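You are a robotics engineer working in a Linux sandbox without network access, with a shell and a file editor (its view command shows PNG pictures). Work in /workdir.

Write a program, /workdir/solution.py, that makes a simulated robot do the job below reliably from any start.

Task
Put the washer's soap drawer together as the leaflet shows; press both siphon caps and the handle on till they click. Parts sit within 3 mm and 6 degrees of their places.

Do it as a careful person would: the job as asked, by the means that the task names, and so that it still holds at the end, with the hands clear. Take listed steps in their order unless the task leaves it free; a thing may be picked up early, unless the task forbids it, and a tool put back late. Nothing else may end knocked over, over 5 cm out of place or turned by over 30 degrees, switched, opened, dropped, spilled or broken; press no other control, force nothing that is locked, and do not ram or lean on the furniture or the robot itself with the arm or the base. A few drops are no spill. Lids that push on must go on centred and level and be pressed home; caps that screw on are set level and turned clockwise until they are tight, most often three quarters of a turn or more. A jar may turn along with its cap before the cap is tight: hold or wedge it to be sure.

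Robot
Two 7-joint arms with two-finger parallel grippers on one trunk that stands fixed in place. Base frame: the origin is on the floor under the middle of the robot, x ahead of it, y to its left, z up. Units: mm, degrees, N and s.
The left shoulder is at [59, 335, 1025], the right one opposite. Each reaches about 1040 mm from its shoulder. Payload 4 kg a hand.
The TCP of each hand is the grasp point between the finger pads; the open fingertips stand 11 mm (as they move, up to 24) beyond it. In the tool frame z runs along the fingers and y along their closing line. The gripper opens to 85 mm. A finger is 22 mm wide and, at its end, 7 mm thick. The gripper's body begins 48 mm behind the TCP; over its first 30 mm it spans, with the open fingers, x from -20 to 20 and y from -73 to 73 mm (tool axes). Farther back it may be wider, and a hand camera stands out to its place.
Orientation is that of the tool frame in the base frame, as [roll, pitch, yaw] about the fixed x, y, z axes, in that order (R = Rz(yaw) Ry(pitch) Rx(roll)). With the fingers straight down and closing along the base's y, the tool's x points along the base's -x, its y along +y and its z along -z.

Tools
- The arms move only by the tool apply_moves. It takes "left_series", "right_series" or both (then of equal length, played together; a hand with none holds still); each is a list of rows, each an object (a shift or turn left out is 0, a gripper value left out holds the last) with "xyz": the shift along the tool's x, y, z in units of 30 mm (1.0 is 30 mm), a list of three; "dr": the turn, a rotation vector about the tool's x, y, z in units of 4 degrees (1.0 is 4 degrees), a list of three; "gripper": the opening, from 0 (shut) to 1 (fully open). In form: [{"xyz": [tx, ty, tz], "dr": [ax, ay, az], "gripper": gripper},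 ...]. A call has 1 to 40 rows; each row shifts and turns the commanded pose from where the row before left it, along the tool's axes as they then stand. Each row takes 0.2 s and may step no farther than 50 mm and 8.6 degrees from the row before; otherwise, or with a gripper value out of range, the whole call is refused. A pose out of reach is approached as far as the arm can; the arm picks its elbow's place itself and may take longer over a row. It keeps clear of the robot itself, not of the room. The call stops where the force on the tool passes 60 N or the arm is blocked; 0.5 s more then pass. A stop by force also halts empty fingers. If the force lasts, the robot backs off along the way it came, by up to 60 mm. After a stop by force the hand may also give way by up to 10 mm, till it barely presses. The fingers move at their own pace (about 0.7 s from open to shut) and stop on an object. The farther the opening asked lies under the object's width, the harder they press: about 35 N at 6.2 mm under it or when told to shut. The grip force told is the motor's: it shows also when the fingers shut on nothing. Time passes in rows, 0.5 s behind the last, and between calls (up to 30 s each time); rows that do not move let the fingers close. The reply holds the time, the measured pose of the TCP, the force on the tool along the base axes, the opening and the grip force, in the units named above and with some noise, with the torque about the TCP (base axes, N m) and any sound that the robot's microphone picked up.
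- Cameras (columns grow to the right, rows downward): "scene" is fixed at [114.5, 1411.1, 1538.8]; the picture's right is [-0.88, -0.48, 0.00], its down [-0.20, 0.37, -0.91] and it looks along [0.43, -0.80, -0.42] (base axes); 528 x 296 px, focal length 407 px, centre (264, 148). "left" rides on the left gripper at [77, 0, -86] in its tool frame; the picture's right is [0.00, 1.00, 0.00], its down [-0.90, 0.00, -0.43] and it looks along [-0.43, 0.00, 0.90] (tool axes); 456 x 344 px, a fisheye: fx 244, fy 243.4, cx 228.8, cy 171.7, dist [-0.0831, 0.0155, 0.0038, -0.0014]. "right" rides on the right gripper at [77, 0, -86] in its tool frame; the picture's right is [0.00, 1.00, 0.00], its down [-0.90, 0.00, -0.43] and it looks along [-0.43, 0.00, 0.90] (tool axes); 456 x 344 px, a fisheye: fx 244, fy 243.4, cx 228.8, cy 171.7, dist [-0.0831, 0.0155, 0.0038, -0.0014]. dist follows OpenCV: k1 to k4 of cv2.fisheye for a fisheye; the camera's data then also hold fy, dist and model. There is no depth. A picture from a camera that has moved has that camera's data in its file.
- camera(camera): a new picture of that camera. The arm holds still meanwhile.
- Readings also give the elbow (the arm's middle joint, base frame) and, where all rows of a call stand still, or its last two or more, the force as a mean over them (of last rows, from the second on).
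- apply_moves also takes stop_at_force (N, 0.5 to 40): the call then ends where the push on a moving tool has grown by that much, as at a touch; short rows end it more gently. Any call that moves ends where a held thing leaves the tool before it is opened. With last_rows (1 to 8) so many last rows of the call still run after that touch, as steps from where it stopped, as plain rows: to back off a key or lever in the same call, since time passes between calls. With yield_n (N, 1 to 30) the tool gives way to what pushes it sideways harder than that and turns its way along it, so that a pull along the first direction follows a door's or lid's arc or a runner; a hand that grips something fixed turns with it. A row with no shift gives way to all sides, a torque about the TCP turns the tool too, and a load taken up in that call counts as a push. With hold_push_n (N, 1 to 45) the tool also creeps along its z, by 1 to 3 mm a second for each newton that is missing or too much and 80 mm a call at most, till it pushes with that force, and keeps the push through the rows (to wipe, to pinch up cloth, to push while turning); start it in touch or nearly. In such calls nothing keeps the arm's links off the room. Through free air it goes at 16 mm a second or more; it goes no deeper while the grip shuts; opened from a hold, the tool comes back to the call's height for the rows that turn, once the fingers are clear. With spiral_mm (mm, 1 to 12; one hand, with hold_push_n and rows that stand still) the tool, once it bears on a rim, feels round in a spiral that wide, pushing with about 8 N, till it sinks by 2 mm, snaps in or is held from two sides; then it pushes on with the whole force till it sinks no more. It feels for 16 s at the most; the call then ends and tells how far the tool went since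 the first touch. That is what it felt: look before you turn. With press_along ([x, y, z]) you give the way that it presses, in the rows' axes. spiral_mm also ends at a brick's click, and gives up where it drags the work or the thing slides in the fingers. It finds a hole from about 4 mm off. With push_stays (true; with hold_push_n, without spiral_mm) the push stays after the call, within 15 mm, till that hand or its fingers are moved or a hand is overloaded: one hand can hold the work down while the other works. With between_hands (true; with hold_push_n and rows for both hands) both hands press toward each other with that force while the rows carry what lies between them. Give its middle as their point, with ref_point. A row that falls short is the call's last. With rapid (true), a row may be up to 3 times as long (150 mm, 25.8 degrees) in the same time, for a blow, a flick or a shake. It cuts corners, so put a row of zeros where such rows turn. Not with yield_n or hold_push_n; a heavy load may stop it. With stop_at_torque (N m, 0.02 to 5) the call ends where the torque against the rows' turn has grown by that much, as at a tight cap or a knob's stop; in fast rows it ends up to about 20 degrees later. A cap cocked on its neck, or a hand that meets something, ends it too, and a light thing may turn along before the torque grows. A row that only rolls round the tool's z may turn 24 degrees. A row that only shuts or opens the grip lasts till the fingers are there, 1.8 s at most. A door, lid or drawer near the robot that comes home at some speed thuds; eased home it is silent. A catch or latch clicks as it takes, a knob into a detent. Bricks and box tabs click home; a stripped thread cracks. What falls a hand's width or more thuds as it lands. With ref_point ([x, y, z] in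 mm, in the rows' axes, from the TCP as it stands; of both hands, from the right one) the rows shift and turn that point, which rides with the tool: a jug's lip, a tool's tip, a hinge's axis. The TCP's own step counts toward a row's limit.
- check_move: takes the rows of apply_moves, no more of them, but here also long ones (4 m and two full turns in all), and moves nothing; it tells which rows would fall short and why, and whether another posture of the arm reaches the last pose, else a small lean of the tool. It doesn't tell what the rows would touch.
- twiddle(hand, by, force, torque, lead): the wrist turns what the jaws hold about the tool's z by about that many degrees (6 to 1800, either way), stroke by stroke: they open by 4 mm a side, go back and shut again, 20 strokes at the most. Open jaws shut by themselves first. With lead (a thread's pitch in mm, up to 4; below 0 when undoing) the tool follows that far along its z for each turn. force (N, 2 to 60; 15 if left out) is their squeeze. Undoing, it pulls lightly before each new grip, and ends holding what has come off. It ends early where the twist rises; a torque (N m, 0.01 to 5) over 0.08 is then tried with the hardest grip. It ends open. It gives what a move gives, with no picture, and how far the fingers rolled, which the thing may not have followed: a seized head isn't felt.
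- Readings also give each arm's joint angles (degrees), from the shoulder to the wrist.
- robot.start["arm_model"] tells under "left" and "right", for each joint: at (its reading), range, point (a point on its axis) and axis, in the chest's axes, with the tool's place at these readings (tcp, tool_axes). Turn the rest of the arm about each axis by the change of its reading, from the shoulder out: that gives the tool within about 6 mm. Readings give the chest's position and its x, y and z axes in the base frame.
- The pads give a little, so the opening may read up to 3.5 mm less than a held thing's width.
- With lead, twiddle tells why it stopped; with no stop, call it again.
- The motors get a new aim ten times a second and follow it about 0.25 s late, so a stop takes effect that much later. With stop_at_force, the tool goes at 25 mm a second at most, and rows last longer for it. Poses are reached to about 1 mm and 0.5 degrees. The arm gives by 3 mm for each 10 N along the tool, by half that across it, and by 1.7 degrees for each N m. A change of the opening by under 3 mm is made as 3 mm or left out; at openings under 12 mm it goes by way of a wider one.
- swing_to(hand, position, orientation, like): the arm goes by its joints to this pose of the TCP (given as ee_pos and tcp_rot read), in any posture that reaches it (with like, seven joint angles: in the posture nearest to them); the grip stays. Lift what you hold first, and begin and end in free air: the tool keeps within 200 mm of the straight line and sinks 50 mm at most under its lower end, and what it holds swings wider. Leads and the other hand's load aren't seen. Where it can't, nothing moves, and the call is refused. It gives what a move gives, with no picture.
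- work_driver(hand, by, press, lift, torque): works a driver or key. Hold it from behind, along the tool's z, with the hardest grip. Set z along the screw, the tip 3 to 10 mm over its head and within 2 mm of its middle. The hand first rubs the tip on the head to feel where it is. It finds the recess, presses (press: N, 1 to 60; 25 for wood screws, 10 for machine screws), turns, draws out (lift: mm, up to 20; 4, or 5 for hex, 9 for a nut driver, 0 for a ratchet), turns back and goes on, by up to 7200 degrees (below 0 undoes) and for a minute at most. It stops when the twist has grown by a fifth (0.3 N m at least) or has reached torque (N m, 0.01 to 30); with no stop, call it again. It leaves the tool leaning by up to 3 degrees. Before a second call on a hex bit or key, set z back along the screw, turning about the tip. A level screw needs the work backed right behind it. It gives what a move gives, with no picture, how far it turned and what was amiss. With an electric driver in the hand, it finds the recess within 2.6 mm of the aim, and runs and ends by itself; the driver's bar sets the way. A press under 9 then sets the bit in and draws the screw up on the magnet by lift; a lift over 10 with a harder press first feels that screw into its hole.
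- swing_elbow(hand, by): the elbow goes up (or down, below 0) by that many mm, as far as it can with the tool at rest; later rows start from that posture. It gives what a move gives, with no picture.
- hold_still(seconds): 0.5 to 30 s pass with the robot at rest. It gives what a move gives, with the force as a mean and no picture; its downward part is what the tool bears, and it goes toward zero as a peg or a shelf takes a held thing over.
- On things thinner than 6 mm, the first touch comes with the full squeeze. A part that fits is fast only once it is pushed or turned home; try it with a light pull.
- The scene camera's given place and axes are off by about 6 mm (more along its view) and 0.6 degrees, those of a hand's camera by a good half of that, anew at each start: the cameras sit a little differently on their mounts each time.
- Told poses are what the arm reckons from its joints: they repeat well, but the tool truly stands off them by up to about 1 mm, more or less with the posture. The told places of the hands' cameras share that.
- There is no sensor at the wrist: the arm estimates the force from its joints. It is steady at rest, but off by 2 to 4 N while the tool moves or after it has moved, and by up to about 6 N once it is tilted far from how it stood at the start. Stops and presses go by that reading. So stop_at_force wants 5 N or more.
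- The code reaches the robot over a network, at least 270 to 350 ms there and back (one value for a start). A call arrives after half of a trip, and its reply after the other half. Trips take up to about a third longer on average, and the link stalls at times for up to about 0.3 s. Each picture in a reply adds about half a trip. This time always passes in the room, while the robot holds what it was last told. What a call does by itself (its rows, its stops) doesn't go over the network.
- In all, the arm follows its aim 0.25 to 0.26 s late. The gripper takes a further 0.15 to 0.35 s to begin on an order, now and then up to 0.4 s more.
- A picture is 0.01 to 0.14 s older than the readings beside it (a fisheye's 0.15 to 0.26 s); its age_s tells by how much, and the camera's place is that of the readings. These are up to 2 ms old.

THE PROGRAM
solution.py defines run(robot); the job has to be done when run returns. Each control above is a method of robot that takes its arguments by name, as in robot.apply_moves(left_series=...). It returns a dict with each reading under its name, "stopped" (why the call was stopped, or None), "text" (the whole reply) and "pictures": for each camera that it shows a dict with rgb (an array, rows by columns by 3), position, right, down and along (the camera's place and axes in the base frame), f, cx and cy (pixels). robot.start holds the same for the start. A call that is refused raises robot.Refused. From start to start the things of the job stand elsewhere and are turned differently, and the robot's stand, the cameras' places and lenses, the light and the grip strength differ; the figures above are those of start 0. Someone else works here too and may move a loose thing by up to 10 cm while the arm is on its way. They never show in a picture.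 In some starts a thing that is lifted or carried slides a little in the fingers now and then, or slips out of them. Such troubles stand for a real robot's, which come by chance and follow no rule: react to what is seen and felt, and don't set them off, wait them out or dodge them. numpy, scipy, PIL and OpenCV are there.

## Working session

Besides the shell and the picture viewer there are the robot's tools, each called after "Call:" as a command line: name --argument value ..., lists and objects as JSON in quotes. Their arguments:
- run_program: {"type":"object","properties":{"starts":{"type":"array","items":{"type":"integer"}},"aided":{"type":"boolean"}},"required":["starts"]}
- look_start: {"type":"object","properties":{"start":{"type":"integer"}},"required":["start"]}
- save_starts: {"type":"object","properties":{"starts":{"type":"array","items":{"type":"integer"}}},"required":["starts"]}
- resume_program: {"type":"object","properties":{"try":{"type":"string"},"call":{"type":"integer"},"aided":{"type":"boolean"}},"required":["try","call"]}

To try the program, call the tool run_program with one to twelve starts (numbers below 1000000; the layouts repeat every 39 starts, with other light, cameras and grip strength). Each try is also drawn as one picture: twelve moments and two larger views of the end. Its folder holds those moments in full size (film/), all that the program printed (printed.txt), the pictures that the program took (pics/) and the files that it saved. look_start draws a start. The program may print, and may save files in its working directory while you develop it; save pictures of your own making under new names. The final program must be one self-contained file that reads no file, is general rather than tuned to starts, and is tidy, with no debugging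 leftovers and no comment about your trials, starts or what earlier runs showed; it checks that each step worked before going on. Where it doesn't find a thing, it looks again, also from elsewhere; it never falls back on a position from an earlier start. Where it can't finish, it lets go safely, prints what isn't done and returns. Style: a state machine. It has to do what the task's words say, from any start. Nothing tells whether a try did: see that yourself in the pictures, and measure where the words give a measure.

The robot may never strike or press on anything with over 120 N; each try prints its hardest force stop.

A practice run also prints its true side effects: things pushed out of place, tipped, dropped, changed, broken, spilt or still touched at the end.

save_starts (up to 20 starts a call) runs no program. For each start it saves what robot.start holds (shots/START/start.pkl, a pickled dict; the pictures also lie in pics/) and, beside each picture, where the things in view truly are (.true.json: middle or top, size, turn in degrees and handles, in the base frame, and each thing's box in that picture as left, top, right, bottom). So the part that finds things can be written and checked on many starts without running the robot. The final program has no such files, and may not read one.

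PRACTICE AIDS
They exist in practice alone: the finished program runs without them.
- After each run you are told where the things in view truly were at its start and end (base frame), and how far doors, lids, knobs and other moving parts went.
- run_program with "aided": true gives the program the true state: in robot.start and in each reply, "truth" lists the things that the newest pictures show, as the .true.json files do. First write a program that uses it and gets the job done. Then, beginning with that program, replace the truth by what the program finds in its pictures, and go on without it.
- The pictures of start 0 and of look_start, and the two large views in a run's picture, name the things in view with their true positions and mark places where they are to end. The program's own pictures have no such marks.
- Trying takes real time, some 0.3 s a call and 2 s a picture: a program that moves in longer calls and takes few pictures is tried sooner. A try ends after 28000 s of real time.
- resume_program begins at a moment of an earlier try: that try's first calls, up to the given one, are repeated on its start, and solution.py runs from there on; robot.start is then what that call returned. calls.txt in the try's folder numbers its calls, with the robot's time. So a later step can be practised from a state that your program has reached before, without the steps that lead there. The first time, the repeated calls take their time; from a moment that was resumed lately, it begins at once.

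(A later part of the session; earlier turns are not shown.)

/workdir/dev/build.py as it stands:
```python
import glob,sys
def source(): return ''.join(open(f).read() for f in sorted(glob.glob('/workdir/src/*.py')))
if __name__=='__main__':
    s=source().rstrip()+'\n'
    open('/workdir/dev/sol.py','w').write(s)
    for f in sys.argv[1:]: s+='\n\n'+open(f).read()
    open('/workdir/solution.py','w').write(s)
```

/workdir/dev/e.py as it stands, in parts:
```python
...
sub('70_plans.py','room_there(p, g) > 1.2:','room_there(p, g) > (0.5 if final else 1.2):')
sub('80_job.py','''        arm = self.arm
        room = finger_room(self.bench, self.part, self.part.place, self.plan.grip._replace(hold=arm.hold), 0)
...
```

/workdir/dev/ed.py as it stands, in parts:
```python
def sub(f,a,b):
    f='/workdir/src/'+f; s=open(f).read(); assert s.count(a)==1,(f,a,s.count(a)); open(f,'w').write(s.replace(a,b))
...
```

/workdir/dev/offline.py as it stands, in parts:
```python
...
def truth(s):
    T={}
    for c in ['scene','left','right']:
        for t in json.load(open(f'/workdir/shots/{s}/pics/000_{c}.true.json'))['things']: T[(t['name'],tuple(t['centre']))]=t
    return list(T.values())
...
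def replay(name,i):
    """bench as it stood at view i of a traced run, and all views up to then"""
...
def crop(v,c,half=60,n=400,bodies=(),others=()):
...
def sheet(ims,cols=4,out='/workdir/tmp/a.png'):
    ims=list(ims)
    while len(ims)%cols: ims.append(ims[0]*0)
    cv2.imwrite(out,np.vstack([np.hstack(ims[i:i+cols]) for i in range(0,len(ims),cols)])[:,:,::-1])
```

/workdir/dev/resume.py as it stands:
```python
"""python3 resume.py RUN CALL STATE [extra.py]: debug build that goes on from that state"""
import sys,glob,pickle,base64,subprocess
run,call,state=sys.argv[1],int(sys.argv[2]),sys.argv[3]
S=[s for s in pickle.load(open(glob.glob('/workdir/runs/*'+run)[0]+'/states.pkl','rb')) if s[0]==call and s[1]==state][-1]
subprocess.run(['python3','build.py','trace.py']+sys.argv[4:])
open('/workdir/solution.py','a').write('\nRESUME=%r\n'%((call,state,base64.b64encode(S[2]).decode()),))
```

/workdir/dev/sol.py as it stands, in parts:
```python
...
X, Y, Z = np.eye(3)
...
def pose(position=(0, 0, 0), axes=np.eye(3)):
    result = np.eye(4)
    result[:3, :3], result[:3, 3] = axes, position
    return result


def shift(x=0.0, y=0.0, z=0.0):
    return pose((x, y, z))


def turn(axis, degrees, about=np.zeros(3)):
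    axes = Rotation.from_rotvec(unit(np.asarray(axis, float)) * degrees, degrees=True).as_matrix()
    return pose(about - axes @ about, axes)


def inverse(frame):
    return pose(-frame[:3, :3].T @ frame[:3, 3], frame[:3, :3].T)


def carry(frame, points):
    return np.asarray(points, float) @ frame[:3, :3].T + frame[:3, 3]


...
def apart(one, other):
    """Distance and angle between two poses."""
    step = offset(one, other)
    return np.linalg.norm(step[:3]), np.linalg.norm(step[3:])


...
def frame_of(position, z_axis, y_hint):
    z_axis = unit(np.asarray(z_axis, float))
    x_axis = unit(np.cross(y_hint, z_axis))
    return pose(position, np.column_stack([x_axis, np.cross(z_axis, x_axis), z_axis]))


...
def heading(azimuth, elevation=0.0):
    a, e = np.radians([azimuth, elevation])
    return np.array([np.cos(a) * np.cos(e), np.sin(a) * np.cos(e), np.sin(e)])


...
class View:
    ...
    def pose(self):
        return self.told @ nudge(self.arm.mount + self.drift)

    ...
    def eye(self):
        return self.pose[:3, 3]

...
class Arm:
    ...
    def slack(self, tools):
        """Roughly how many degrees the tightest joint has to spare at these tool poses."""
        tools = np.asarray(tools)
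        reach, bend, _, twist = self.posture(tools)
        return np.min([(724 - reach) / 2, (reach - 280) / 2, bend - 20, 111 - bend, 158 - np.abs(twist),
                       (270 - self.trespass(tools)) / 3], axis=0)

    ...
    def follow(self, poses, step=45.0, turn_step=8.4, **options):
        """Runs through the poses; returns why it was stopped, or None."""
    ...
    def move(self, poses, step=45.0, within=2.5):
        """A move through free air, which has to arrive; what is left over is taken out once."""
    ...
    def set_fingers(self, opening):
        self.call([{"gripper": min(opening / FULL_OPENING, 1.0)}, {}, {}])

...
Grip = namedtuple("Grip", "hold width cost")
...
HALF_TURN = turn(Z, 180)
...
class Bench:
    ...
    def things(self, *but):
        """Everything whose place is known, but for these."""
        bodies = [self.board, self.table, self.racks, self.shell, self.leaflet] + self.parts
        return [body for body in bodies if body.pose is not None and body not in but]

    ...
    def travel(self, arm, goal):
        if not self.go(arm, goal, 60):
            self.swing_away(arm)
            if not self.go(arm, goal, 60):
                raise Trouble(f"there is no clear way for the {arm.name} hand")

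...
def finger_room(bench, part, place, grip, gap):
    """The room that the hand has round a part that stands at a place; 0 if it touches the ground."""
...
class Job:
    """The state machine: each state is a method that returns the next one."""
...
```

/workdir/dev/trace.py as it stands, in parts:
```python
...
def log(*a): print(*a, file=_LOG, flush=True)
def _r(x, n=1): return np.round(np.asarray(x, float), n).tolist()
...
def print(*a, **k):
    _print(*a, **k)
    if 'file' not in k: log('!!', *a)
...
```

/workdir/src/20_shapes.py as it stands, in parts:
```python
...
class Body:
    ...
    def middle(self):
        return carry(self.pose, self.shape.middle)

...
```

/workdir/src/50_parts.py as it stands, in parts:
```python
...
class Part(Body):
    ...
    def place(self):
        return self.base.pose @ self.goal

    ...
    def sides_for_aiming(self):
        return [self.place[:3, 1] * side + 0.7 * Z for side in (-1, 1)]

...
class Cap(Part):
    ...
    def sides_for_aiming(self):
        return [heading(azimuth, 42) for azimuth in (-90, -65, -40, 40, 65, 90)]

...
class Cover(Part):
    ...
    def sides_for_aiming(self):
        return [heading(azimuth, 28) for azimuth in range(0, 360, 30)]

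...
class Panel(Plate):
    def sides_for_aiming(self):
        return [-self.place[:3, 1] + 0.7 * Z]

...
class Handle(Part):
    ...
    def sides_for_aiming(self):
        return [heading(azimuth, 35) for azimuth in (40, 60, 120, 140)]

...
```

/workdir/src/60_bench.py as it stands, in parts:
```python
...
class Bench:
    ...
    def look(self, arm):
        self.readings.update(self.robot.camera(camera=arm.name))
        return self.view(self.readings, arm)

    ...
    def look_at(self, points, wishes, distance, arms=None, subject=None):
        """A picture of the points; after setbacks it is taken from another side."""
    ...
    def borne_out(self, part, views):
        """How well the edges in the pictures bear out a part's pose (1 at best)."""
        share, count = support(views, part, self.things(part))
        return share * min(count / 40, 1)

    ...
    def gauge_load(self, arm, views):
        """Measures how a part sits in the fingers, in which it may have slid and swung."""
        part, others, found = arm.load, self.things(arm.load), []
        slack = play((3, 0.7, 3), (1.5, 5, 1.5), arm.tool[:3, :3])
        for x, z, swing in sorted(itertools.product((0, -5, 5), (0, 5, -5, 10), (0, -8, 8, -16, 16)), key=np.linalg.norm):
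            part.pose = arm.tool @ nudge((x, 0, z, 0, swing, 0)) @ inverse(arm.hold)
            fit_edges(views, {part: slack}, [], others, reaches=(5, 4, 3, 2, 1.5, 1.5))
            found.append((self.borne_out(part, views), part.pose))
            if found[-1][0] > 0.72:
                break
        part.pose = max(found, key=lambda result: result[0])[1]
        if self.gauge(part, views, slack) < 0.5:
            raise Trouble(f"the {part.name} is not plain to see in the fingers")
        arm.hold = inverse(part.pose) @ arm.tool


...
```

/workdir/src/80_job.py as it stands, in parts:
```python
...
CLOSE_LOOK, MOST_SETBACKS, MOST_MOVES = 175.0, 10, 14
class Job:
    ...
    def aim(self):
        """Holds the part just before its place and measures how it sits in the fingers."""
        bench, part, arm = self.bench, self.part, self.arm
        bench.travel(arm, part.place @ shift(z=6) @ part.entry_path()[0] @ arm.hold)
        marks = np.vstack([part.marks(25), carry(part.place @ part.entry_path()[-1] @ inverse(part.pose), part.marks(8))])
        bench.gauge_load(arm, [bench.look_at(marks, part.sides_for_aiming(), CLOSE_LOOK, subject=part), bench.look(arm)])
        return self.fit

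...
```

View /workdir/tmp/a.png

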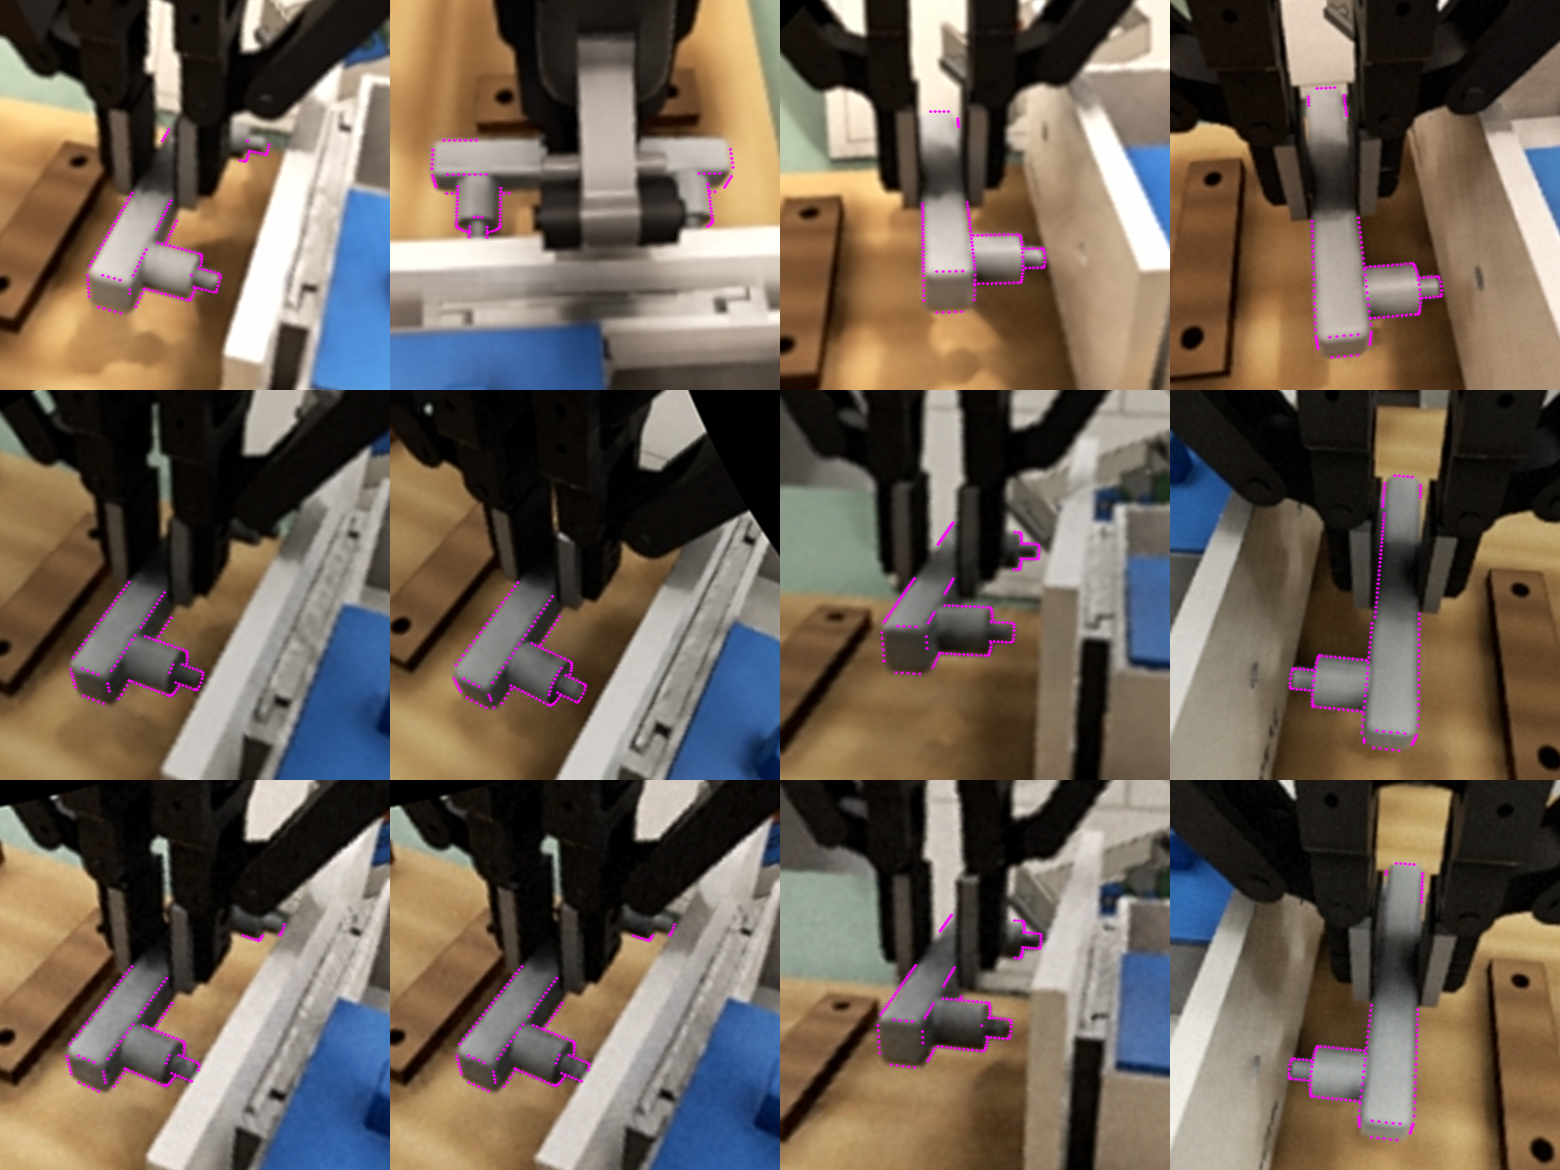

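```bash
cd /workdir/dev; python3 - <<'E'
from ed import *
sub('50_parts.py','''        return [self.place[:3, 1] * side + 0.7 * Z for side in (-1, 1)]''','''        """The same for the pictures that are taken when it is held before its place."""
        return [[self.place[:3, 1] * side + 0.7 * Z for side in (-1, 1)]]''')
sub('50_parts.py','[heading(azimuth, 42) for azimuth in (-90, -65, -40, 40, 65, 90)]','[[heading(azimuth, 42) for azimuth in (-90, -65, -40, 40, 65, 90)]]')
sub('50_parts.py','[heading(azimuth, 28) for azimuth in range(0, 360, 30)]','[[heading(azimuth, 28) for azimuth in range(0, 360, 30)]]')
sub('50_parts.py','return [-self.place[:3, 1] + 0.7 * Z]','return [[-self.place[:3, 1] + 0.7 * Z]]')
sub('50_parts.py','[heading(azimuth, 35) for azimuth in (40, 60, 120, 140)]','[[heading(-100, 55)], [heading(-165, 15)], [heading(azimuth, 35) for azimuth in (60, 90, 120, 150)]]')
sub('80_job.py','''        bench.gauge_load(arm, [bench.look_at(marks, part.sides_for_aiming(), CLOSE_LOOK, subject=part), bench.look(arm)])
''','''        views = [bench.look_at(marks, wishes, CLOSE_LOOK, subject=part) for wishes in part.sides_for_aiming()]
        bench.gauge_load(arm, views + [bench.look(arm)])
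''')
sub('60_bench.py','''            found.append((self.borne_out(part, views), part.pose))
            if found''','''            slid = apart(part.pose, arm.tool @ inverse(arm.hold))[1]
            found.append((self.borne_out(part, views) - 0.006 * slid, part.pose))
            if found''')
E
./lg 022_start25 "== find \[gel" 190 | head -70; cat ../runs/022_start25/printed.txt
```

```text
== find [gel flap] t=766 cpu=102 views=63 call=322
  spot gel flap True [85, -290.6, 35.5] [0, -0.01, -1] [0.97] [-0.1, -0.8, 1.3] [63]
  plan right final w 4 tilts [10, 10] slack [38, 25] room [8, 8] to [90, 20, 4]
== reach [gel flap] t=778 cpu=104 views=64 call=327
  reach [0.92] [0, 0.3, -0.3, -0.3, -0, -0] [-0.1, -0.3, 1.1]
== aim [gel flap] t=797 cpu=104 views=65 call=336
   call r 33  F [-1, -1, 0] open 0.0 32.9  stopped in row 10 (right hand): the held thing left the tool; the commanded pose is now the measured one
!! aim: the gel flap left the fingers
== find [gel flap] t=804 cpu=104 views=65 call=340
  spot gel flap False [86.3, -222.4, 45.5]  [0] [-38.8, -19.5, 37.3] [65]
== look_round [gel flap] t=809 cpu=105 views=66 call=343
  spot gel flap True [126.1, -203.6, 8.4] [0.12, 0.92, 0.37] [0, 0.86, 0.86, 0.85, 0.86, 0.85] [1, -0.7, 0.2] [65, 66, 67, 68]
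== find [gel flap] t=829 cpu=112 views=69 call=352
  spot gel flap True [125.4, -203.6, 8.6] [0.06, 0.93, 0.37] [0.89] [0.4, -0.8, 0.4] [69, 70]
  plan right pass w 62.6 tilts [14, 41] slack [22, 41] room [1.8, 8] to [-104, -181, 83]
== reach [gel flap] t=847 cpu=115 views=71 call=358
  reach [0.89] [-0.1, 0.1, 0.1, 0.5, -0.2, 0.6] [0.5, -0.6, 0.6]
   call r 3  F [-1, 0, 2] open 0.0 32.5  stopped in row 1 (right hand): the held thing left the tool; the commanded pose is now the measured one
!! take: the fingers did not get hold of the gel flap
   short right [7.8, 0.6] goal [639, -162, 824] [-0.24, 0.02, -0.97] model [682, 86, 4] q [12, 62, -6, 45, 1, 86, -1] elbow [425, -259, 1222]
== find [gel flap] t=875 cpu=116 views=72 call=371
  spot gel flap True [126.7, -204.8, 8.1] [0.05, 0.93, 0.37] [0.92] [-0.3, 0, 0.9] [72, 73]
!! choose_grip: there is no way to take the gel flap
== find [gel flap] t=885 cpu=120 views=74 call=377
  spot gel flap True [126.8, -205.2, 8.4] [0.06, 0.93, 0.37] [0.92] [-0.2, -0.3, 1.2] [74, 75]
!! choose_grip: there is no way to take the gel flap
== find [gel flap] t=900 cpu=124 views=76 call=383
  spot gel flap True [126.9, -205.4, 8.3] [0.06, 0.93, 0.37] [0.93] [-0.2, -0.5, 1.1] [76, 77]
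  plan right pass w 62.6 tilts [14, 41] slack [22, 41] room [1.4, 8] to [-104, -181, 83]
== reach [gel flap] t=914 cpu=127 views=78 call=389
  reach [0.89] [-0, -0, 0.1, 0.1, -0.2, 0.1] [-0.1, -0.3, 1.2]
   call r 3  F [0, -1, 3] open 0.0 33.0  stopped in row 3 (right hand): the held thing left the tool; the commanded pose is now the measured one
!! take: the fingers did not get hold of the gel flap
   short right [5.7, 0.6] goal [640, -163, 824] [-0.24, 0.01, -0.97] model [683, 86, 5] q [12, 62, -5, 44, 0, 86, -3] elbow [426, -257, 1219]
== find [gel flap] t=942 cpu=128 views=79 call=401
  spot gel flap True [127.2, -205.8, 8.1] [0.05, 0.93, 0.37] [0.91] [0.1, -0.9, 0.9] [79, 80]
!! choose_grip: there is no way to take the gel flap
== find [gel flap] t=952 cpu=132 views=81 call=407
  spot gel flap True [127.6, -206, 8.3] [0.1, 0.92, 0.38] [0.81] [0.5, -1.1, 1.1] [81, 82]
!! choose_grip: there is no way to take the gel flap
== find [gel flap] t=964 cpu=136 views=83 call=413
  spot gel flap True [127.4, -206, 8] [0.1, 0.92, 0.38] [0.88] [0.4, -1.1, 0.8] [83, 84]
!! choose_grip: there is no way to take the gel flap
== find [gel flap] t=977 cpu=140 views=85 call=419
  spot gel flap True [127.5, -205.7, 8.5] [0.1, 0.91, 0.39] [0.78] [0.5, -0.8, 1.3] [85, 86]
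!! choose_grip: there is no way to take the gel flap
== find [gel flap] t=991 cpu=144 views=87 call=425
  spot gel flap True [127.3, -206.2, 8.8] [0.1, 0.92, 0.37] [0.73] [0.3, -1.3, 1.6] [87, 88]
!! choose_grip: there is no way to take the gel flap
== finish [gel flap] t=1005 cpu=149 views=89 call=431
!! Not done: gel flap, softener cover, front panel, handle
check: the siphon cap is not seen in its place
aim: the gel flap left the fingers
take: the fingers did not get hold of the gel flap
choose_grip: there is no way to take the gel flap
choose_grip: there is no way to take the gel flap
take: the fingers did not get hold of the gel flap
choose_grip: there is no way to take the gel flap
choose_grip: there is no way to take the gel flap
choose_grip: there is no way to take the gel flap
choose_grip: there is no way to take the gel flap
choose_grip: there is no way to take the gel flap
Not done: gel flap, softener cover, front panel, handle
```

```bash
cd /workdir/dev; export OMP_NUM_THREADS=1 OPENBLAS_NUM_THREADS=1; cat > /tmp/v.py <<'E'
import sys; sys.path.insert(0,'/workdir/dev')
from offline import *
b,V=replay('022_start25',73); h=b.parts[6]
sheet([crop(V[i],h.middle,75,400,[h] if k else [],b.things(h)) for k,i in enumerate((69,70,71,72))],4)
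E
python3 /tmp/v.py; cat t_rand.py
```

```text
from t_syn import *
kind,n,seed=sys.argv[1],int(sys.argv[2]),int(sys.argv[3]); R=np.random.default_rng(seed)
for i in range(n):
    s=int(R.choice([1,4,7,9,12,13,18,20,22,23,24,25]))
    b=bench_for(s); k=dict(gap=1,cap=1,long=2,plate=3,flap=6,cover=7,panel=8,handle=9,inshell=5)[kind]; p=b.parts[k]
    for q in b.parts[:k]: q.pose=q.place
    g=b.ground(p)
    while True:
        x,y=(R.uniform(-85,-30),R.uniform(-130,100)) if kind=='gap' else (R.uniform(70,110),R.uniform(-100,60)) if kind=='inshell' else (R.uniform(-130,130),R.uniform(-330,330))
        yaw=R.uniform(0,360) if kind!='inshell' else R.choice([0,180]); rest=p.rests[R.integers(len(p.rests))] if kind not in('gap','cap') else p.rests[0]
        if kind=='cover' and R.random()<.6: rest=turn(Y,180+R.choice([-25,18]))
        P=g.settle(p.shape,[pose(b.on_board(x,y))@turn(Z,yaw)@rest@pose(-p.shape.middle)])[0]
        h=carry(P,p.shape.hull)
        if h[:,2].min()<(755 if kind=='inshell' else 751) and clearance(h[h[:,2]>754.5] if kind=='inshell' else h,b.things(p,b.board,b.table))>0.2: break
    p.pose=P
    print(s,int(x),int(y),int(yaw),show(b,p),flush=True)
```

View /workdir/tmp/a.png

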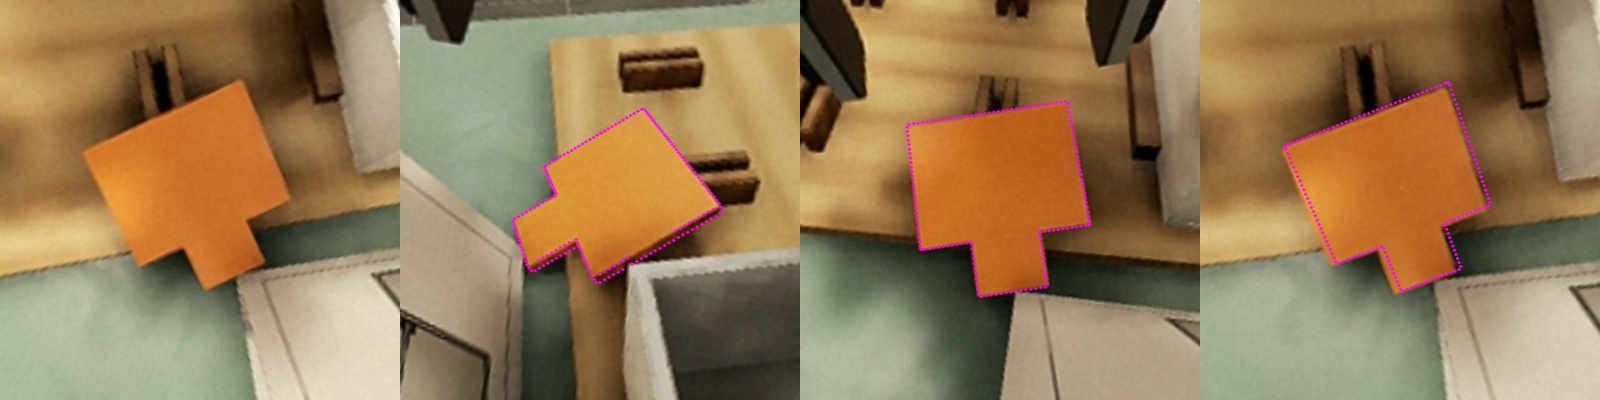

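```bash
cd /workdir/dev; cat > x_drag.py <<'E'
def TWEAK(job):
    def exp(job):
        b=job.bench; part=job.part; arm=b.arms[part.middle[1]<b.board.pose[1,3]]
        def tr(tag):
            for a in b.arms: b.look(a)
            log('TRUTH',tag,[(t['name'],t['centre'],t['yaw'],t['tilt']) for t in b.readings['truth'] if part.name in t['name']],_r(arm.tool[:3,3]))
        if part.name=='handle':
            pt=carry(part.pose,(0,0,28)); pt[2]=766; way=Y*35; tool=frame_of(pt+24*Z+3*Y,-Z+0.0*Y,X)
            tool=turn(X,-12,pt)@tool
        else:
            pt=part.middle+2*Z; way=np.array([-25,-25,0.]); tool=frame_of(pt+24*Z,-Z-0.15*X*0,Y)
        tool=max([tool,tool@HALF_TURN],key=lambda t:min(arm.slack([t])[0],10)+finger_room(b,part,np.eye(4),Grip(t,0,0),0))
        log('room',finger_room(b,part,np.eye(4),Grip(tool,0,0),0),arm.slack([tool]))
        arm.set_fingers(0); b.travel(arm,shift(z=40)@tool); tr('before')
        for force in (4,8):
            arm.follow([shift(z=-10)@tool],step=4,stop_at_force=6)
            rows=arm.rows([pose(way*0.7)@arm.aim],3,8)
            arm.call([{}]*3+rows+[{}],hold_push_n=force,press_along=(-Z@arm.tool[:3,:3]).tolist()); arm.aim=arm.tool
            tr('dragged'); tool=arm.tool; arm.move([shift(z=15)@tool]); tr('up')
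    Job.choose_grip=exp
E
python3 resume.py 022_start0 745 choose_grip x_drag.py
```

```text
(no output)
```

Call:
resume_program --try "022_start0" --call 745 --aided true

```text
start 0: the program crashed; ended at 1856 s after 0 calls; force stops 0; side effects: none; picture: runs/031_start0/film.png
truly, at the start (base frame, mm): long divider middle [528.0, 80.0, 785.0], turned -90.0 degrees; short divider middle [713.0, -110.0, 784.0], turned -90.0 degrees; gel flap middle [713.0, -190.0, 784.0], turned -90.0 degrees; sieve middle [613.0, -110.0, 784.0], turned -90.0 degrees; short divider middle [613.0, -190.0, 784.0], turned -90.0 degrees; softener cover middle [526.0, 282.0, 763.0], turned -107.0 degrees; front panel middle [678.0, 400.0, 790.0], turned 180.0 degrees; siphon cap middle [507.0, -72.0, 761.0], turned 44.0 degrees; siphon cap middle [785.0, -229.0, 756.0], turned -40.0 degrees; drawer handle middle [720.0, 464.0, 751.0], turned 160.0 degrees; soap drawer job board middle [628.0, 100.0, 752.0], turned -90.0 degrees; soap drawer shell middle [683.0, 84.0, 778.0], turned -90.0 degrees
truly, at the end (base frame, mm): long divider middle [683.0, 79.0, 789.0], turned -90.0 degrees; short divider middle [649.0, 99.0, 788.0], turned -90.0 degrees; gel flap middle [717.0, 119.0, 788.0], turned -89.0 degrees; sieve middle [717.0, -6.0, 788.0], turned -90.0 degrees; short divider middle [650.0, 29.0, 788.0], turned 90.0 degrees; softener cover middle [648.0, 149.0, 813.0], turned -90.0 degrees; front panel middle [683.0, 208.0, 790.0], turned -180.0 degrees; siphon cap middle [649.0, 129.0, 775.0], turned 12.0 degrees; drawer handle middle [682.0, 234.0, 758.0], turned -180.0 degrees; soap drawer shell middle [683.0, 83.0, 778.0], turned -90.0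 degrees; soap drawer job board middle [628.0, 100.0, 752.0], turned -90.0 degrees; soap drawer leaflet middle [883.0, 107.0, 873.0], turned -90.0 degrees; yellow thread cone middle [678.0, 310.0, 514.0], turned -90.0 degrees
Traceback (most recent call last):
  File "solution.py", line 2133, in run
    job.find_board = getattr(job, RESUME[1]); job.run()
                                              ~~~~~~~^^
  File "solution.py", line 1760, in run
    state = state()
  File "solution.py", line 2142, in exp
    b=job.bench; part=job.part; arm=b.arms[part.middle[1]<b.board.pose[1,3]]
                                    ~~~~~~^^^^^^^^^^^^^^^^^^^^^^^^^^^^^^^^^^
TypeError: list indices must be integers or slices, not numpy.bool
```

```bash
cd /workdir/dev; ./sl 260 | sed 's/.press_along[^]]*\]//'; python3 resume.py 022_start25 383 choose_grip x_drag.py || grep "choose_grip" ../runs/022_start25/log.txt | tail -12
```

```text
Traceback (most recent call last):
  File "solution.py", line 2133, in run
    job.find_board = getattr(job, RESUME[1]); job.run()
                                              ~~~~~~~^^
  File "solution.py", line 1760, in run
    state = state()
  File "solution.py", line 2142, in exp
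    b=job.bench; part=job.part; arm=b.arms[part.middle[1]<b.board.pose[1,3]]
                                    ~~~~~~^^^^^^^^^^^^^^^^^^^^^^^^^^^^^^^^^^
TypeError: list indices must be integers or slices, not numpy.bool
```

```bash
cd /workdir/dev; sed -i 's/b.arms\[part.middle\[1\]<b.board.pose\[1,3\]\]/b.arms[int(part.middle[1]<b.board.pose[1,3])]/' x_drag.py; python3 resume.py 022_start0 745 choose_grip x_drag.py
```

```text
(no output)
```

Call:
resume_program --try "022_start0" --call 745 --aided true

```text
start 0: the program ran to its end; ended at 1983 s after 58 calls; force stops 0; side effects: none; picture: runs/032_start0/film.png
truly, at the start (base frame, mm): long divider middle [528.0, 80.0, 785.0], turned -90.0 degrees; short divider middle [713.0, -110.0, 784.0], turned -90.0 degrees; gel flap middle [713.0, -190.0, 784.0], turned -90.0 degrees; sieve middle [613.0, -110.0, 784.0], turned -90.0 degrees; short divider middle [613.0, -190.0, 784.0], turned -90.0 degrees; softener cover middle [526.0, 282.0, 763.0], turned -107.0 degrees; front panel middle [678.0, 400.0, 790.0], turned 180.0 degrees; siphon cap middle [507.0, -72.0, 761.0], turned 44.0 degrees; siphon cap middle [785.0, -229.0, 756.0], turned -40.0 degrees; drawer handle middle [720.0, 464.0, 751.0], turned 160.0 degrees; soap drawer job board middle [628.0, 100.0, 752.0], turned -90.0 degrees; soap drawer shell middle [683.0, 84.0, 778.0], turned -90.0 degrees
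truly, at the end (base frame, mm): long divider middle [683.0, 81.0, 789.0], turned -90.0 degrees; short divider middle [649.0, 101.0, 788.0], turned -90.0 degrees; gel flap middle [717.0, 121.0, 788.0], turned -90.0 degrees; sieve middle [717.0, -4.0, 788.0], turned -90.0 degrees; short divider middle [650.0, 31.0, 788.0], turned 90.0 degrees; softener cover middle [648.0, 150.0, 813.0], turned -90.0 degrees; front panel middle [683.0, 209.0, 790.0], turned -180.0 degrees; drawer handle middle [682.0, 275.0, 758.0], turned 179.0 degrees; soap drawer shell middle [683.0, 85.0, 778.0], turned -90.0 degrees; soap drawer job board middle [628.0, 101.0, 752.0], turned -90.0 degrees; soap drawer leaflet middle [883.0, 107.0, 873.0], turned -90.0 degrees; yellow thread cone middle [678.0, 310.0, 514.0], turned -90.0 degrees; thread stand job board middle [768.0, 100.0, 467.0], turned -90.0 degrees
exp: the left hand did not get to its place (out of reach)
Not done: handle
```

```bash
cd /workdir/dev; ./sl 360 | sed 's/.press_along[^]]*\]//'; python3 resume.py 022_start25 383 choose_grip x_drag.py
```

```text
room 8.0 [38.63]
 l 3  F [2, 1, 2] open 0.0 19.9  
TRUTH before [('drawer handle', [682, 234, 758], -180, 90)] [681.6, 252.7, 829.4]
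 l 15 s6 F [1, 1, 0] open 0.0 20.6  stopped in row 12 (left hand): FORCE
   short left [11.4, 0.1] goal [682, 253, 779] [0, -0.21, -0.98] model [626, 58, -90] q [8, 57, 16, 65, -29, 63, -75] elbow [412, 284, 1251]
 l 13 {'hold_push_n': 4, } F [2, 0, -2] open 0.0 20.1  
TRUTH dragged [('drawer handle', [682, 248, 769], -180, 154)] [681.9, 277.7, 781.8]
TRUTH up [('drawer handle', [682, 257, 767], -180, 180)] [681.4, 277.5, 797.6]
 l 9 s6 F [3, 2, 0] open 0.0 20.1  stopped in row 6 (left hand): FORCE
   short left [13.8, 0] goal [682, 278, 772] [-0, -0.21, -0.98] model [625, 57, -88] q [6, 58, 16, 65, -29, 63, -72] elbow [415, 299, 1249]
 l 13 {'hold_push_n': 8, } F [-2, -9, 8] open 0.0 24.5  
TRUTH dragged [('drawer handle', [682, 273, 758], 179, 90)] [681.9, 291.1, 775.7]
   short left [8.8, 0.3] goal [682, 291, 791] [-0, -0.22, -0.97] model [627, 60, -86] q [4, 58, 15, 65, -30, 62, -70] elbow [417, 312, 1247]
   short left [9.9, 1] goal [682, 291, 791] [-0, -0.22, -0.97] model [627, 60, -86] q [4, 57, 16, 64, -28, 64, -71] elbow [414, 311, 1251]
!! exp: the left hand did not get to its place (out of reach)
== recover [handle] t=1884 cpu=1 views=8 call=763
== choose_part [handle] t=1888 cpu=1 views=8 call=765
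== find [handle] t=1888 cpu=1 views=8 call=765
  spot handle False [54.6, 133.9, 8]  [0] [1.3, -39.6, 0.1] [8, 9]
== look_round [handle] t=1905 cpu=5 views=10 call=772
  spot handle True [54, 175, 7.8] [0, -1, 0.01] [0.33, 0.35, 0.32, 0.62, 0.35, 0.35, 0.39, 0.49] [0.6, 1.5, -0.1] [8, 9, 10, 11]
== size_up [handle] t=1932 cpu=26 views=13 call=781
room 8.0 [38.84]
 l 3  F [3, 2, 0] open 0.0 28.0  
TRUTH before [('drawer handle', [681, 274, 758], 179, 90)] [681.1, 273.2, 828.5]
 l 15 s6 F [2, 3, -1] open 0.0 27.8  stopped in row 12 (left hand): FORCE
   short left [11.3, 0.2] goal [681, 273, 779] [0, -0.21, -0.98] model [625, 58, -89] q [14, 60, 34, 65, -44, 68, -65] elbow [415, 247, 1235]
 l 13 {'hold_push_n': 4, } F [0, -3, 4] open 0.0 28.3  
TRUTH dragged [('drawer handle', [682, 275, 758], 179, 90)] [681.3, 294, 785.9]
   short left [5.4, 0.4] goal [681, 294, 801] [0, -0.21, -0.98] model [627, 60, -87] q [12, 59, 34, 65, -43, 70, -64] elbow [417, 262, 1238]
TRUTH up [('drawer handle', [682, 275, 758], 179, 90)] [681.4, 294.1, 801.2]
 l 9 s6 F [2, 0, 0] open 0.0 28.3  stopped in row 7 (left hand): FORCE
   short left [9.8, 0.1] goal [681, 294, 776] [0, -0.21, -0.98] model [624, 58, -86] q [12, 60, 33, 65, -44, 68, -63] elbow [419, 262, 1233]
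 l 13 {'hold_push_n': 8, } F [1, -8, 9] open 0.0 27.9  
TRUTH dragged [('drawer handle', [682, 275, 758], 179, 90)] [683.2, 310.5, 785.8]
   short left [11.7, 1] goal [683, 310, 801] [0.01, -0.23, -0.97] model [628, 61, -84] q [9, 59, 33, 65, -43, 69, -62] elbow [420, 278, 1236]
TRUTH up [('drawer handle', [682, 275, 758], 179, 90)] [683.9, 310.9, 800.6]
!! Not done: handle
```

Call:
resume_program --try "022_start25" --call 383 --aided true

```text
start 25: the program ran to its end; ended at 930 s after 20 calls; force stops 0; side effects: none; picture: runs/033_start25/film.png
truly, at the start (base frame, mm): long divider middle [428.0, 30.0, 785.0], turned -90.0 degrees; short divider middle [613.0, -160.0, 784.0], turned -90.0 degrees; gel flap middle [613.0, -240.0, 784.0], turned -90.0 degrees; sieve middle [513.0, -160.0, 784.0], turned -90.0 degrees; short divider middle [513.0, -240.0, 784.0], turned -90.0 degrees; softener cover middle [412.0, 244.0, 763.0], turned 94.0 degrees; front panel middle [578.0, 350.0, 790.0], turned 180.0 degrees; siphon cap middle [468.0, 48.0, 761.0], turned 21.0 degrees; siphon cap middle [417.0, -283.0, 760.0], turned -8.0 degrees; drawer handle middle [540.0, 230.0, 761.0], turned 10.0 degrees; soap drawer shell middle [583.0, 34.0, 778.0], turned -90.0 degrees; soap drawer job board middle [528.0, 50.0, 752.0], turned -90.0 degrees; soap drawer leaflet middle [784.0, 64.0, 873.0], turned -91.0 degrees
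truly, at the end (base frame, mm): long divider middle [583.0, 30.0, 789.0], turned -90.0 degrees; short divider middle [549.0, 49.0, 788.0], turned -90.0 degrees; gel flap middle [656.0, -163.0, 757.0], turned 0.0 degrees; sieve middle [617.0, -55.0, 788.0], turned -90.0 degrees; short divider middle [550.0, -20.0, 788.0], turned -89.0 degrees; softener cover middle [412.0, 244.0, 763.0], turned 94.0 degrees; front panel middle [578.0, 350.0, 790.0], turned 180.0 degrees; siphon cap middle [549.0, 79.0, 775.0], turned 134.0 degrees; siphon cap middle [549.0, 14.0, 775.0], turned 101.0 degrees; drawer handle middle [540.0, 230.0, 761.0], turned 10.0 degrees; soap drawer shell middle [583.0, 33.0, 778.0], turned -90.0 degrees; soap drawer job board middle [528.0, 50.0, 752.0], turned -90.0 degrees; soap drawer leaflet middle [785.0, 65.0, 873.0], turned -91.0 degrees
Not done: gel flap, softener cover, front panel, handle
```

```bash
cd /workdir/dev; ./sl 360 | sed 's/.press_along[^]]*\]//'
```

```text
room 8.0 [39.55]
 r 3  F [-0, -0, 2] open 0.0 31.7  
TRUTH before [('gel flap', [655, -155, 757], 0, 111)] [654.3, -155.1, 824.9]
 r 15 s6 F [0, -1, 2] open 0.0 31.8  stopped in row 12 (right hand): FORCE
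   short right [12.9, 0.2] goal [655, -155, 774] [0, 0, -1] model [625, 58, 23] q [16, 56, -1, 64, 1, 59, -17] elbow [399, -240, 1257]
 r 13 {'hold_push_n': 4, } F [2, 2, 4] open 0.0 31.9  
TRUTH dragged [('gel flap', [656, -155, 766], -90, 90)] [638.7, -169.8, 791.5]
TRUTH up [('gel flap', [655, -155, 757], 0, 111)] [639.1, -169.9, 807.4]
 r 9 s6 F [-0, -1, 3] open 0.0 31.3  stopped in row 7 (right hand): FORCE
   short right [10.2, 0.3] goal [639, -170, 782] [0, 0, -1] model [605, 56, 23] q [14, 53, -2, 70, 1, 56, -16] elbow [388, -251, 1276]
 r 13 {'hold_push_n': 8, } F [-0, 1, 4] open 0.0 31.5  
TRUTH dragged [('gel flap', [657, -166, 767], -91, 90)] [622.1, -187.5, 783.5]
TRUTH up [('gel flap', [656, -163, 757], 0, 111)] [622.1, -186.8, 796.7]
!! Not done: gel flap, softener cover, front panel, handle
```

```bash
cd /workdir/runs; for d in 022_*; do echo "$d: $(grep -c 'left the fingers' $d/printed.txt)"; grep -A12 "left the fingers" $d/log.txt | grep -E "left the fingers|spot .* True|plan " | cut -c1-130 | awk '/left the/{n=0} n++<3'; done 2>&1 | sed 's/\.0\([],]\)/\1/g' | cut -c1-110
```

```text
022_start0: 3
!! aim: the siphon cap left the fingers
  spot siphon cap True [-64.2, 246.7, 10.7] [0, 1, -0.01] [0, 0.82, 0.82, 0.81, 0.69, 0.69] [0.3, 1.1, -0.2] [
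!! aim: the siphon cap left the fingers
  spot siphon cap True [-92.3, -218.5, 10.7] [-0, 1, -0.01] [0.04, 0.74, 0.74, 0.74, 0.88, 0.88] [0.5, 1, -0.2
!! aim: the siphon cap left the fingers
  spot siphon cap True [-102.3, 270.2, 10.7] [-0, 1, 0] [0, 0.7, 0.83, 0.85, 0.83, 0.69] [0.3, 0.6, -0.2] [54,
022_start1: 2
!! set_down: the siphon cap left the fingers
  spot siphon cap True [-63.3, 94.2, 11.1] [-0.16, 0.99, -0] [0.09, 0.72, 0.73, 0.72, 0.88, 0.87] [0.6, -0.1, 
!! aim: the short divider left the fingers
  spot short divider True [85, -209.5, 34.5] [-0.01, -0.02, -1] [0.08, 0.07, 0.06, 0.94, 0.94, 0.94, 0.21, 0.3
  plan right final w 4 tilts [1, 0] slack [28, 30] room [8, 8] to [22, -0, 4]
022_start12: 1
!! set_down: the siphon cap left the fingers
  spot siphon cap True [-85.9, 154.5, 10.8] [0, 1, -0.01] [0, 0.9, 0.91, 0.91, 0.68, 0.69] [0.2, 0.1, -0.2] [2
022_start13: 2
!! take: the short divider left the fingers
  spot short divider True [-13.1, -291, 34.7] [0, -0.02, -1] [0.99] [-0.1, -0.1, 0.9] [56]
  plan right final w 4 tilts [1, 0] slack [23, 35] room [8, 8] to [22, -70, 4]
!! set_down: the handle left the fingers
  spot handle True [-28.5, 259.3, 7.8] [-0, -1, 0.03] [0.34, 0.28, 0.27, 0.64, 0.29, 0.64, 0.26, 0.05] [0.8, 0
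  plan left final w 14 tilts [2, 0] slack [18, 35] room [7.5, 1] to [56, 110, 45]
022_start17: 3
!! set_down: the siphon cap left the fingers
  spot siphon cap True [-75.4, -192.7, 11.1] [-0.15, 0.99, -0.01] [0.46, 0.93, 0.93, 0.94, 0.84, 0.84] [-0.5, 
!! set_down: the siphon cap left the fingers
  spot siphon cap True [-97.7, -276.8, 11] [0, 1, 0] [0, 0.95, 0.95, 0.95, 0.84, 0.85] [-0.8, -0.1, -1] [33, 3
!! aim: the softener cover left the fingers
  spot softener cover True [-71.3, 167.2, 13.4] [0.01, -0, -1] [0, 0.88, 0.88, 0.64, 0.64, 0.19] [-1.4, -0.1, 
  spot softener cover True [-70.9, 167.9, 13.4] [-0, 0, -1] [0.75] [-1, 0.6, -0.6] [92, 93]
022_start2: 0
022_start22: 0
022_start25: 1
!! aim: the gel flap left the fingers
  spot gel flap True [126.1, -203.6, 8.4] [0.12, 0.92, 0.37] [0, 0.86, 0.86, 0.85, 0.86, 0.85] [1, -0.7, 0.2] 
  spot gel flap True [125.4, -203.6, 8.6] [0.06, 0.93, 0.37] [0.89] [0.4, -0.8, 0.4] [69, 70]
022_start26: 0
022_start28: 1
!! take: the long divider left the fingers
  spot long divider True [-100.7, -20.4, 36.2] [0, 0.01, -1] [0.92] [-1.1, -0.1, 0.6] [34]
  plan right final w 4 tilts [1, 0] slack [25, 42] room [8, 8] to [55, -20, 4]
022_start3: 1
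!! set_down: the siphon cap left the fingers
  spot siphon cap True [-111.5, -231.7, 11] [0.17, 0.99, 0.01] [0, 0.92, 0.8, 0.92, 0.8, 0.92] [0.2, -0, -0.4]
  spot siphon cap True [-111.5, -231.7, 11] [0.14, 0.99, 0] [0.96] [0.1, 0.1, -0.3] [33, 34]
022_start7: 0
```

```bash
cd /workdir/dev; cat t_syn.py; export OMP_NUM_THREADS=1 OPENBLAS_NUM_THREADS=1; (timeout 500 python3 t_rand.py plate 30 5 > /tmp/p1.txt & timeout 500 python3 t_rand.py handle 30 5 > /tmp/p2.txt; wait); grep -c None /tmp/p1.txt /tmp/p2.txt; grep None /tmp/p1.txt /tmp/p2.txt | cut -c1-100; wc -l /tmp/p?.txt
```

```text
"""synthetic planner test on true layouts"""
from offline import *
def bench_for(s):
    T=truth(s); b=Bench(Fake(pickle.load(open(f'/workdir/shots/{s}/start.pkl','rb'))))
    c=[t for t in T if 'board' in t['name']][0]['centre']; b.lay_out(shift(c[0],c[1],750)); b.shell.pose=b.board.pose@SHELL_STANDS
    ly=([t['centre'][1] for t in T if 'leaflet' in t['name']]+[c[1]])[0]; b.leaflet.pose=b.board.pose@shift(y=ly-c[1])@LEAFLET_STANDS
    caps=[t for t in T if 'cap' in t['name']]
    for p in b.parts:
        if p.rack is not None: p.pose=b.board.pose@p.rack
        t=caps.pop(0) if isinstance(p,Cap) else [t for t in T if p.name in t['name']][0]
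        p.t=t
        if isinstance(p,Cap): p.pose=pose(t['centre'])@turn(Z,t['yaw']+90)@turn(X,-90)@pose(-p.shape.middle)
        if isinstance(p,Cover): p.pose=pose(t['centre'])@turn(Z,t['yaw'])@pose(-p.shape.middle)
        if isinstance(p,Handle): p.pose=pose(t['centre'])@turn(Z,t['yaw'])@turn(X,-90)@pose(-p.shape.middle)
    return b
def show(b,p,n=4):
    out=[]
    for k in range(n):
        t0=time.time(); pl=Planner(b,p).best()
        if pl is None: out.append(f'NO PLAN {time.time()-t0:.0f}s'); break
        t=p.pose@pl.grip.hold; u=pl.place@pl.grip.hold
        out.append(f"{pl.arm.name[0]} w{pl.grip.width:.0f} t{angle(t[:3,2],-Z):.0f}/{angle(u[:3,2],-Z):.0f} s{pl.arm.slack([t,u]).min():.0f} r{finger_room(b,p,p.pose,pl.grip,pl.gap):.0f} {time.time()-t0:.0f}s"+(f" pass t{angle((pl.place@pl.onward.grip.hold)[:3,2],-Z):.0f}" if pl.onward else ''))
        p.pose=pl.place
        if pl.final or p.topples() or pl.onward: break
    return ' > '.join(out)
if __name__=='__main__':
  for s in [int(a) for a in sys.argv[1:]]:
    b=bench_for(s); out=[]
    for p in b.parts:
        if isinstance(p,Cap): out.append(f"[{carry(inverse(b.board.pose),p.middle).round()[:2]} {p.t['yaw']}]")
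        r=show(b,p)
        if isinstance(p,(Cap,Handle)) or 'NO' in r or '>' in r or 'pass' in r: out.append(p.name[-5:]+': '+r)
        p.pose=p.place
    print(s,' | '.join(out),flush=True)
/tmp/p1.txt:0
/tmp/p2.txt:0
  30 /tmp/p1.txt
  30 /tmp/p2.txt
  60 total
```

```bash
cd /workdir/dev; grep -c "NO PLAN" /tmp/p1.txt /tmp/p2.txt; grep "NO PLAN" /tmp/p1.txt /tmp/p2.txt | cut -c1-100;  export OMP_NUM_THREADS=1 OPENBLAS_NUM_THREADS=1; (timeout 280 python3 t_rand.py cap 40 5 > /tmp/p1.txt & timeout 280 python3 t_rand.py gap 30 5 > /tmp/p2.txt; wait); wc -l /tmp/p?.txt; grep "NO PLAN" /tmp/p1.txt /tmp/p2.txt | cut -c1-100; python3 - <<'E'
from offline import *
for s in range(29):
    T=truth(s); c=[t for t in T if 'board' in t['name']][0]['centre']
    print(s,c[:2],*[(t['name'][-5:],int(t['centre'][0]-c[0]),int(t['centre'][1]-c[1]),int(t['centre'][2]-750),int(t['yaw'])) for t in T if any(k in t['name'] for k in ('cap','handle','cover'))])
E
```

```text
/tmp/p1.txt:1
/tmp/p2.txt:2
/tmp/p1.txt:20 5 156 27 NO PLAN 6s
/tmp/p2.txt:25 49 130 2 NO PLAN 7s
/tmp/p2.txt:23 -53 -37 94 NO PLAN 8s
  24 /tmp/p1.txt
  13 /tmp/p2.txt
  37 total
/tmp/p1.txt:1 84 -177 313 NO PLAN 8s
/tmp/p2.txt:20 -46 16 135 NO PLAN 20s
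0 [628.0, 100.0] ('cover', -102, 182, 13, -107) ('n cap', -121, -172, 11, 44) ('n cap', 157, -329, 6, -40) ('andle', 92, 364, 1, 160)
1 [628.0, -50.0] ('cover', -85, 199, 13, -144) ('n cap', -60, 69, 11, -14) ('n cap', 8, -367, 1, 21) ('andle', 109, 209, 8, 94)
2 [628.0, -50.0] ('cover', -95, 226, 13, -90) ('n cap', -68, -239, 11, -13) ('n cap', -130, -372, 1, -52) ('andle', 101, 354, 3, -13)
3 [628.0, 0.0] ('cover', -89, 190, 13, 68) ('n cap', -9, -360, 1, 2) ('n cap', 45, -242, 11, -2) ('andle', -100, 344, 7, -167)
4 [528.0, 50.0] ('cover', -95, 226, 13, -90) ('n cap', -51, -41, 11, 36) ('n cap', -60, -364, 1, -104) ('andle', -30, 228, 8, -91)
5 [478.0, 50.0] ('cover', -101, 188, 13, 22) ('n cap', 162, -325, 1, -68) ('n cap', 46, -362, 1, 167) ('andle', 63, 149, 8, -9)
6 [528.0, 100.0] ('cover', -70, 180, 13, 90) ('n cap', 1, -360, 1, 160) ('n cap', -109, -326, 11, 10) ('andle', 77, 243, 8, 5)
7 [578.0, -50.0] ('cover', -57, 184, 13, 103) ('n cap', 21, -370, 1, -110) ('n cap', 113, -363, 1, -9) ('andle', -53, -14, 8, -101)
8 [628.0, 50.0] ('cover', -73, 173, 13, 4) ('n cap', -37, -331, 11, 134) ('n cap', 21, -260, 11, 18) ('andle', -40, 249, 8, -13)
9 [628.0, -100.0] ('cover', -96, 283, 13, 177) ('n cap', 59, -323, 11, 16) ('n cap', 95, -258, 11, -159) ('andle', 88, 171, 8, 178)
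10 [478.0, -50.0] ('cover', -97, 166, 13, -151) ('n cap', -139, -69, 11, 176) ('n cap', -122, -364, 1, 108) ('andle', -105, 258, 8, 19)
11 [528.0, 0.0] ('cover', -95, 226, 13, -90) ('n cap', 5, -333, 10, -25) ('n cap', -134, -287, 11, -17) ('andle', 18, 171, 8, 155)
12 [478.0, 50.0] ('cover', -107, 328, 11, -178) ('n cap', -48, 115, 11, -85) ('n cap', -51, -250, 11, -119) ('andle', 14, 221, 8, -139)
13 [528.0, 0.0] ('cover', -75, 210, 13, -179) ('n cap', -130, -332, 11, -41) ('n cap', -43, -85, 11, -33) ('andle', 60, 210, 20, 0)
14 [478.0, -100.0] ('cover', -98, 272, 13, 165) ('n cap', -81, -374, 1, 165) ('n cap', 34, -239, 11, -19) ('andle', 10, 177, 8, -55)
15 [628.0, 0.0] ('cover', -93, 169, 13, -69) ('n cap', -46, -362, 1, -89) ('n cap', -135, -172, 11, 147) ('andle', -76, 315, 8, -109)
16 [578.0, 50.0] ('cover', -91, 292, 13, 98) ('n cap', 117, -370, 1, -119) ('n cap', 82, -248, 11, 0) ('andle', -54, 174, 8, -163)
17 [578.0, -50.0] ('cover', -109, 209, 13, -99) ('n cap', 4, -356, 6, -135) ('n cap', -46, -120, 11, 90) ('andle', 20, 205, 17, 64)
18 [428.0, 50.0] ('cover', -95, 226, 13, -90) ('n cap', -77, -262, 11, 131) ('n cap', 119, -328, 11, -30) ('andle', -61, 21, 8, 86)
19 [578.0, -100.0] ('cover', -62, 181, 13, -124) ('n cap', -68, -374, 1, -134) ('n cap', -5, -366, 1, -150) ('andle', -96, 301, 8, 115)
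20 [428.0, 50.0] ('cover', -91, 209, 13, 158) ('n cap', 8, -337, 11, 97) ('n cap', 110, -361, 1, -48) ('andle', 29, 187, 8, -35)
21 [528.0, 50.0] ('cover', -45, 221, 13, 109) ('n cap', -83, -259, 11, -16) ('n cap', -64, -372, 1, 174) ('andle', 82, 170, 8, -174)
22 [478.0, -50.0] ('cover', -100, 150, 13, 8) ('n cap', 75, -339, 11, -90) ('n cap', -28, -355, 6, -63) ('andle', -63, -8, 8, -85)
23 [578.0, 50.0] ('cover', -63, 188, 13, 10) ('n cap', -78, -244, 11, -13) ('n cap', -43, -169, 11, 76) ('andle', 132, 269, 8, 180)
24 [528.0, 50.0] ('cover', -115, 229, 13, -84) ('n cap', -62, 66, 11, 37) ('n cap', -74, -234, 11, 34) ('andle', -12, 176, 8, -83)
25 [528.0, 50.0] ('cover', -116, 194, 13, 94) ('n cap', -60, -2, 11, 21) ('n cap', -111, -333, 10, -8) ('andle', 12, 180, 11, 10)
26 [478.0, 50.0] ('cover', -56, 236, 13, 9) ('n cap', 96, -337, 11, 27) ('n cap', 215, -280, 1, -28) ('andle', 78, 215, 17, 56)
27 [528.0, 0.0] ('cover', -79, 195, 13, 68) ('n cap', -61, -367, 1, -31) ('n cap', -102, -252, 11, -16) ('andle', 109, 210, 17, -117)
28 [528.0, 0.0] ('cover', -95, 226, 13, -90) ('n cap', -16, -374, 1, -47) ('n cap', 70, -331, 11, 20) ('andle', 33, 230, 11, -174)
```

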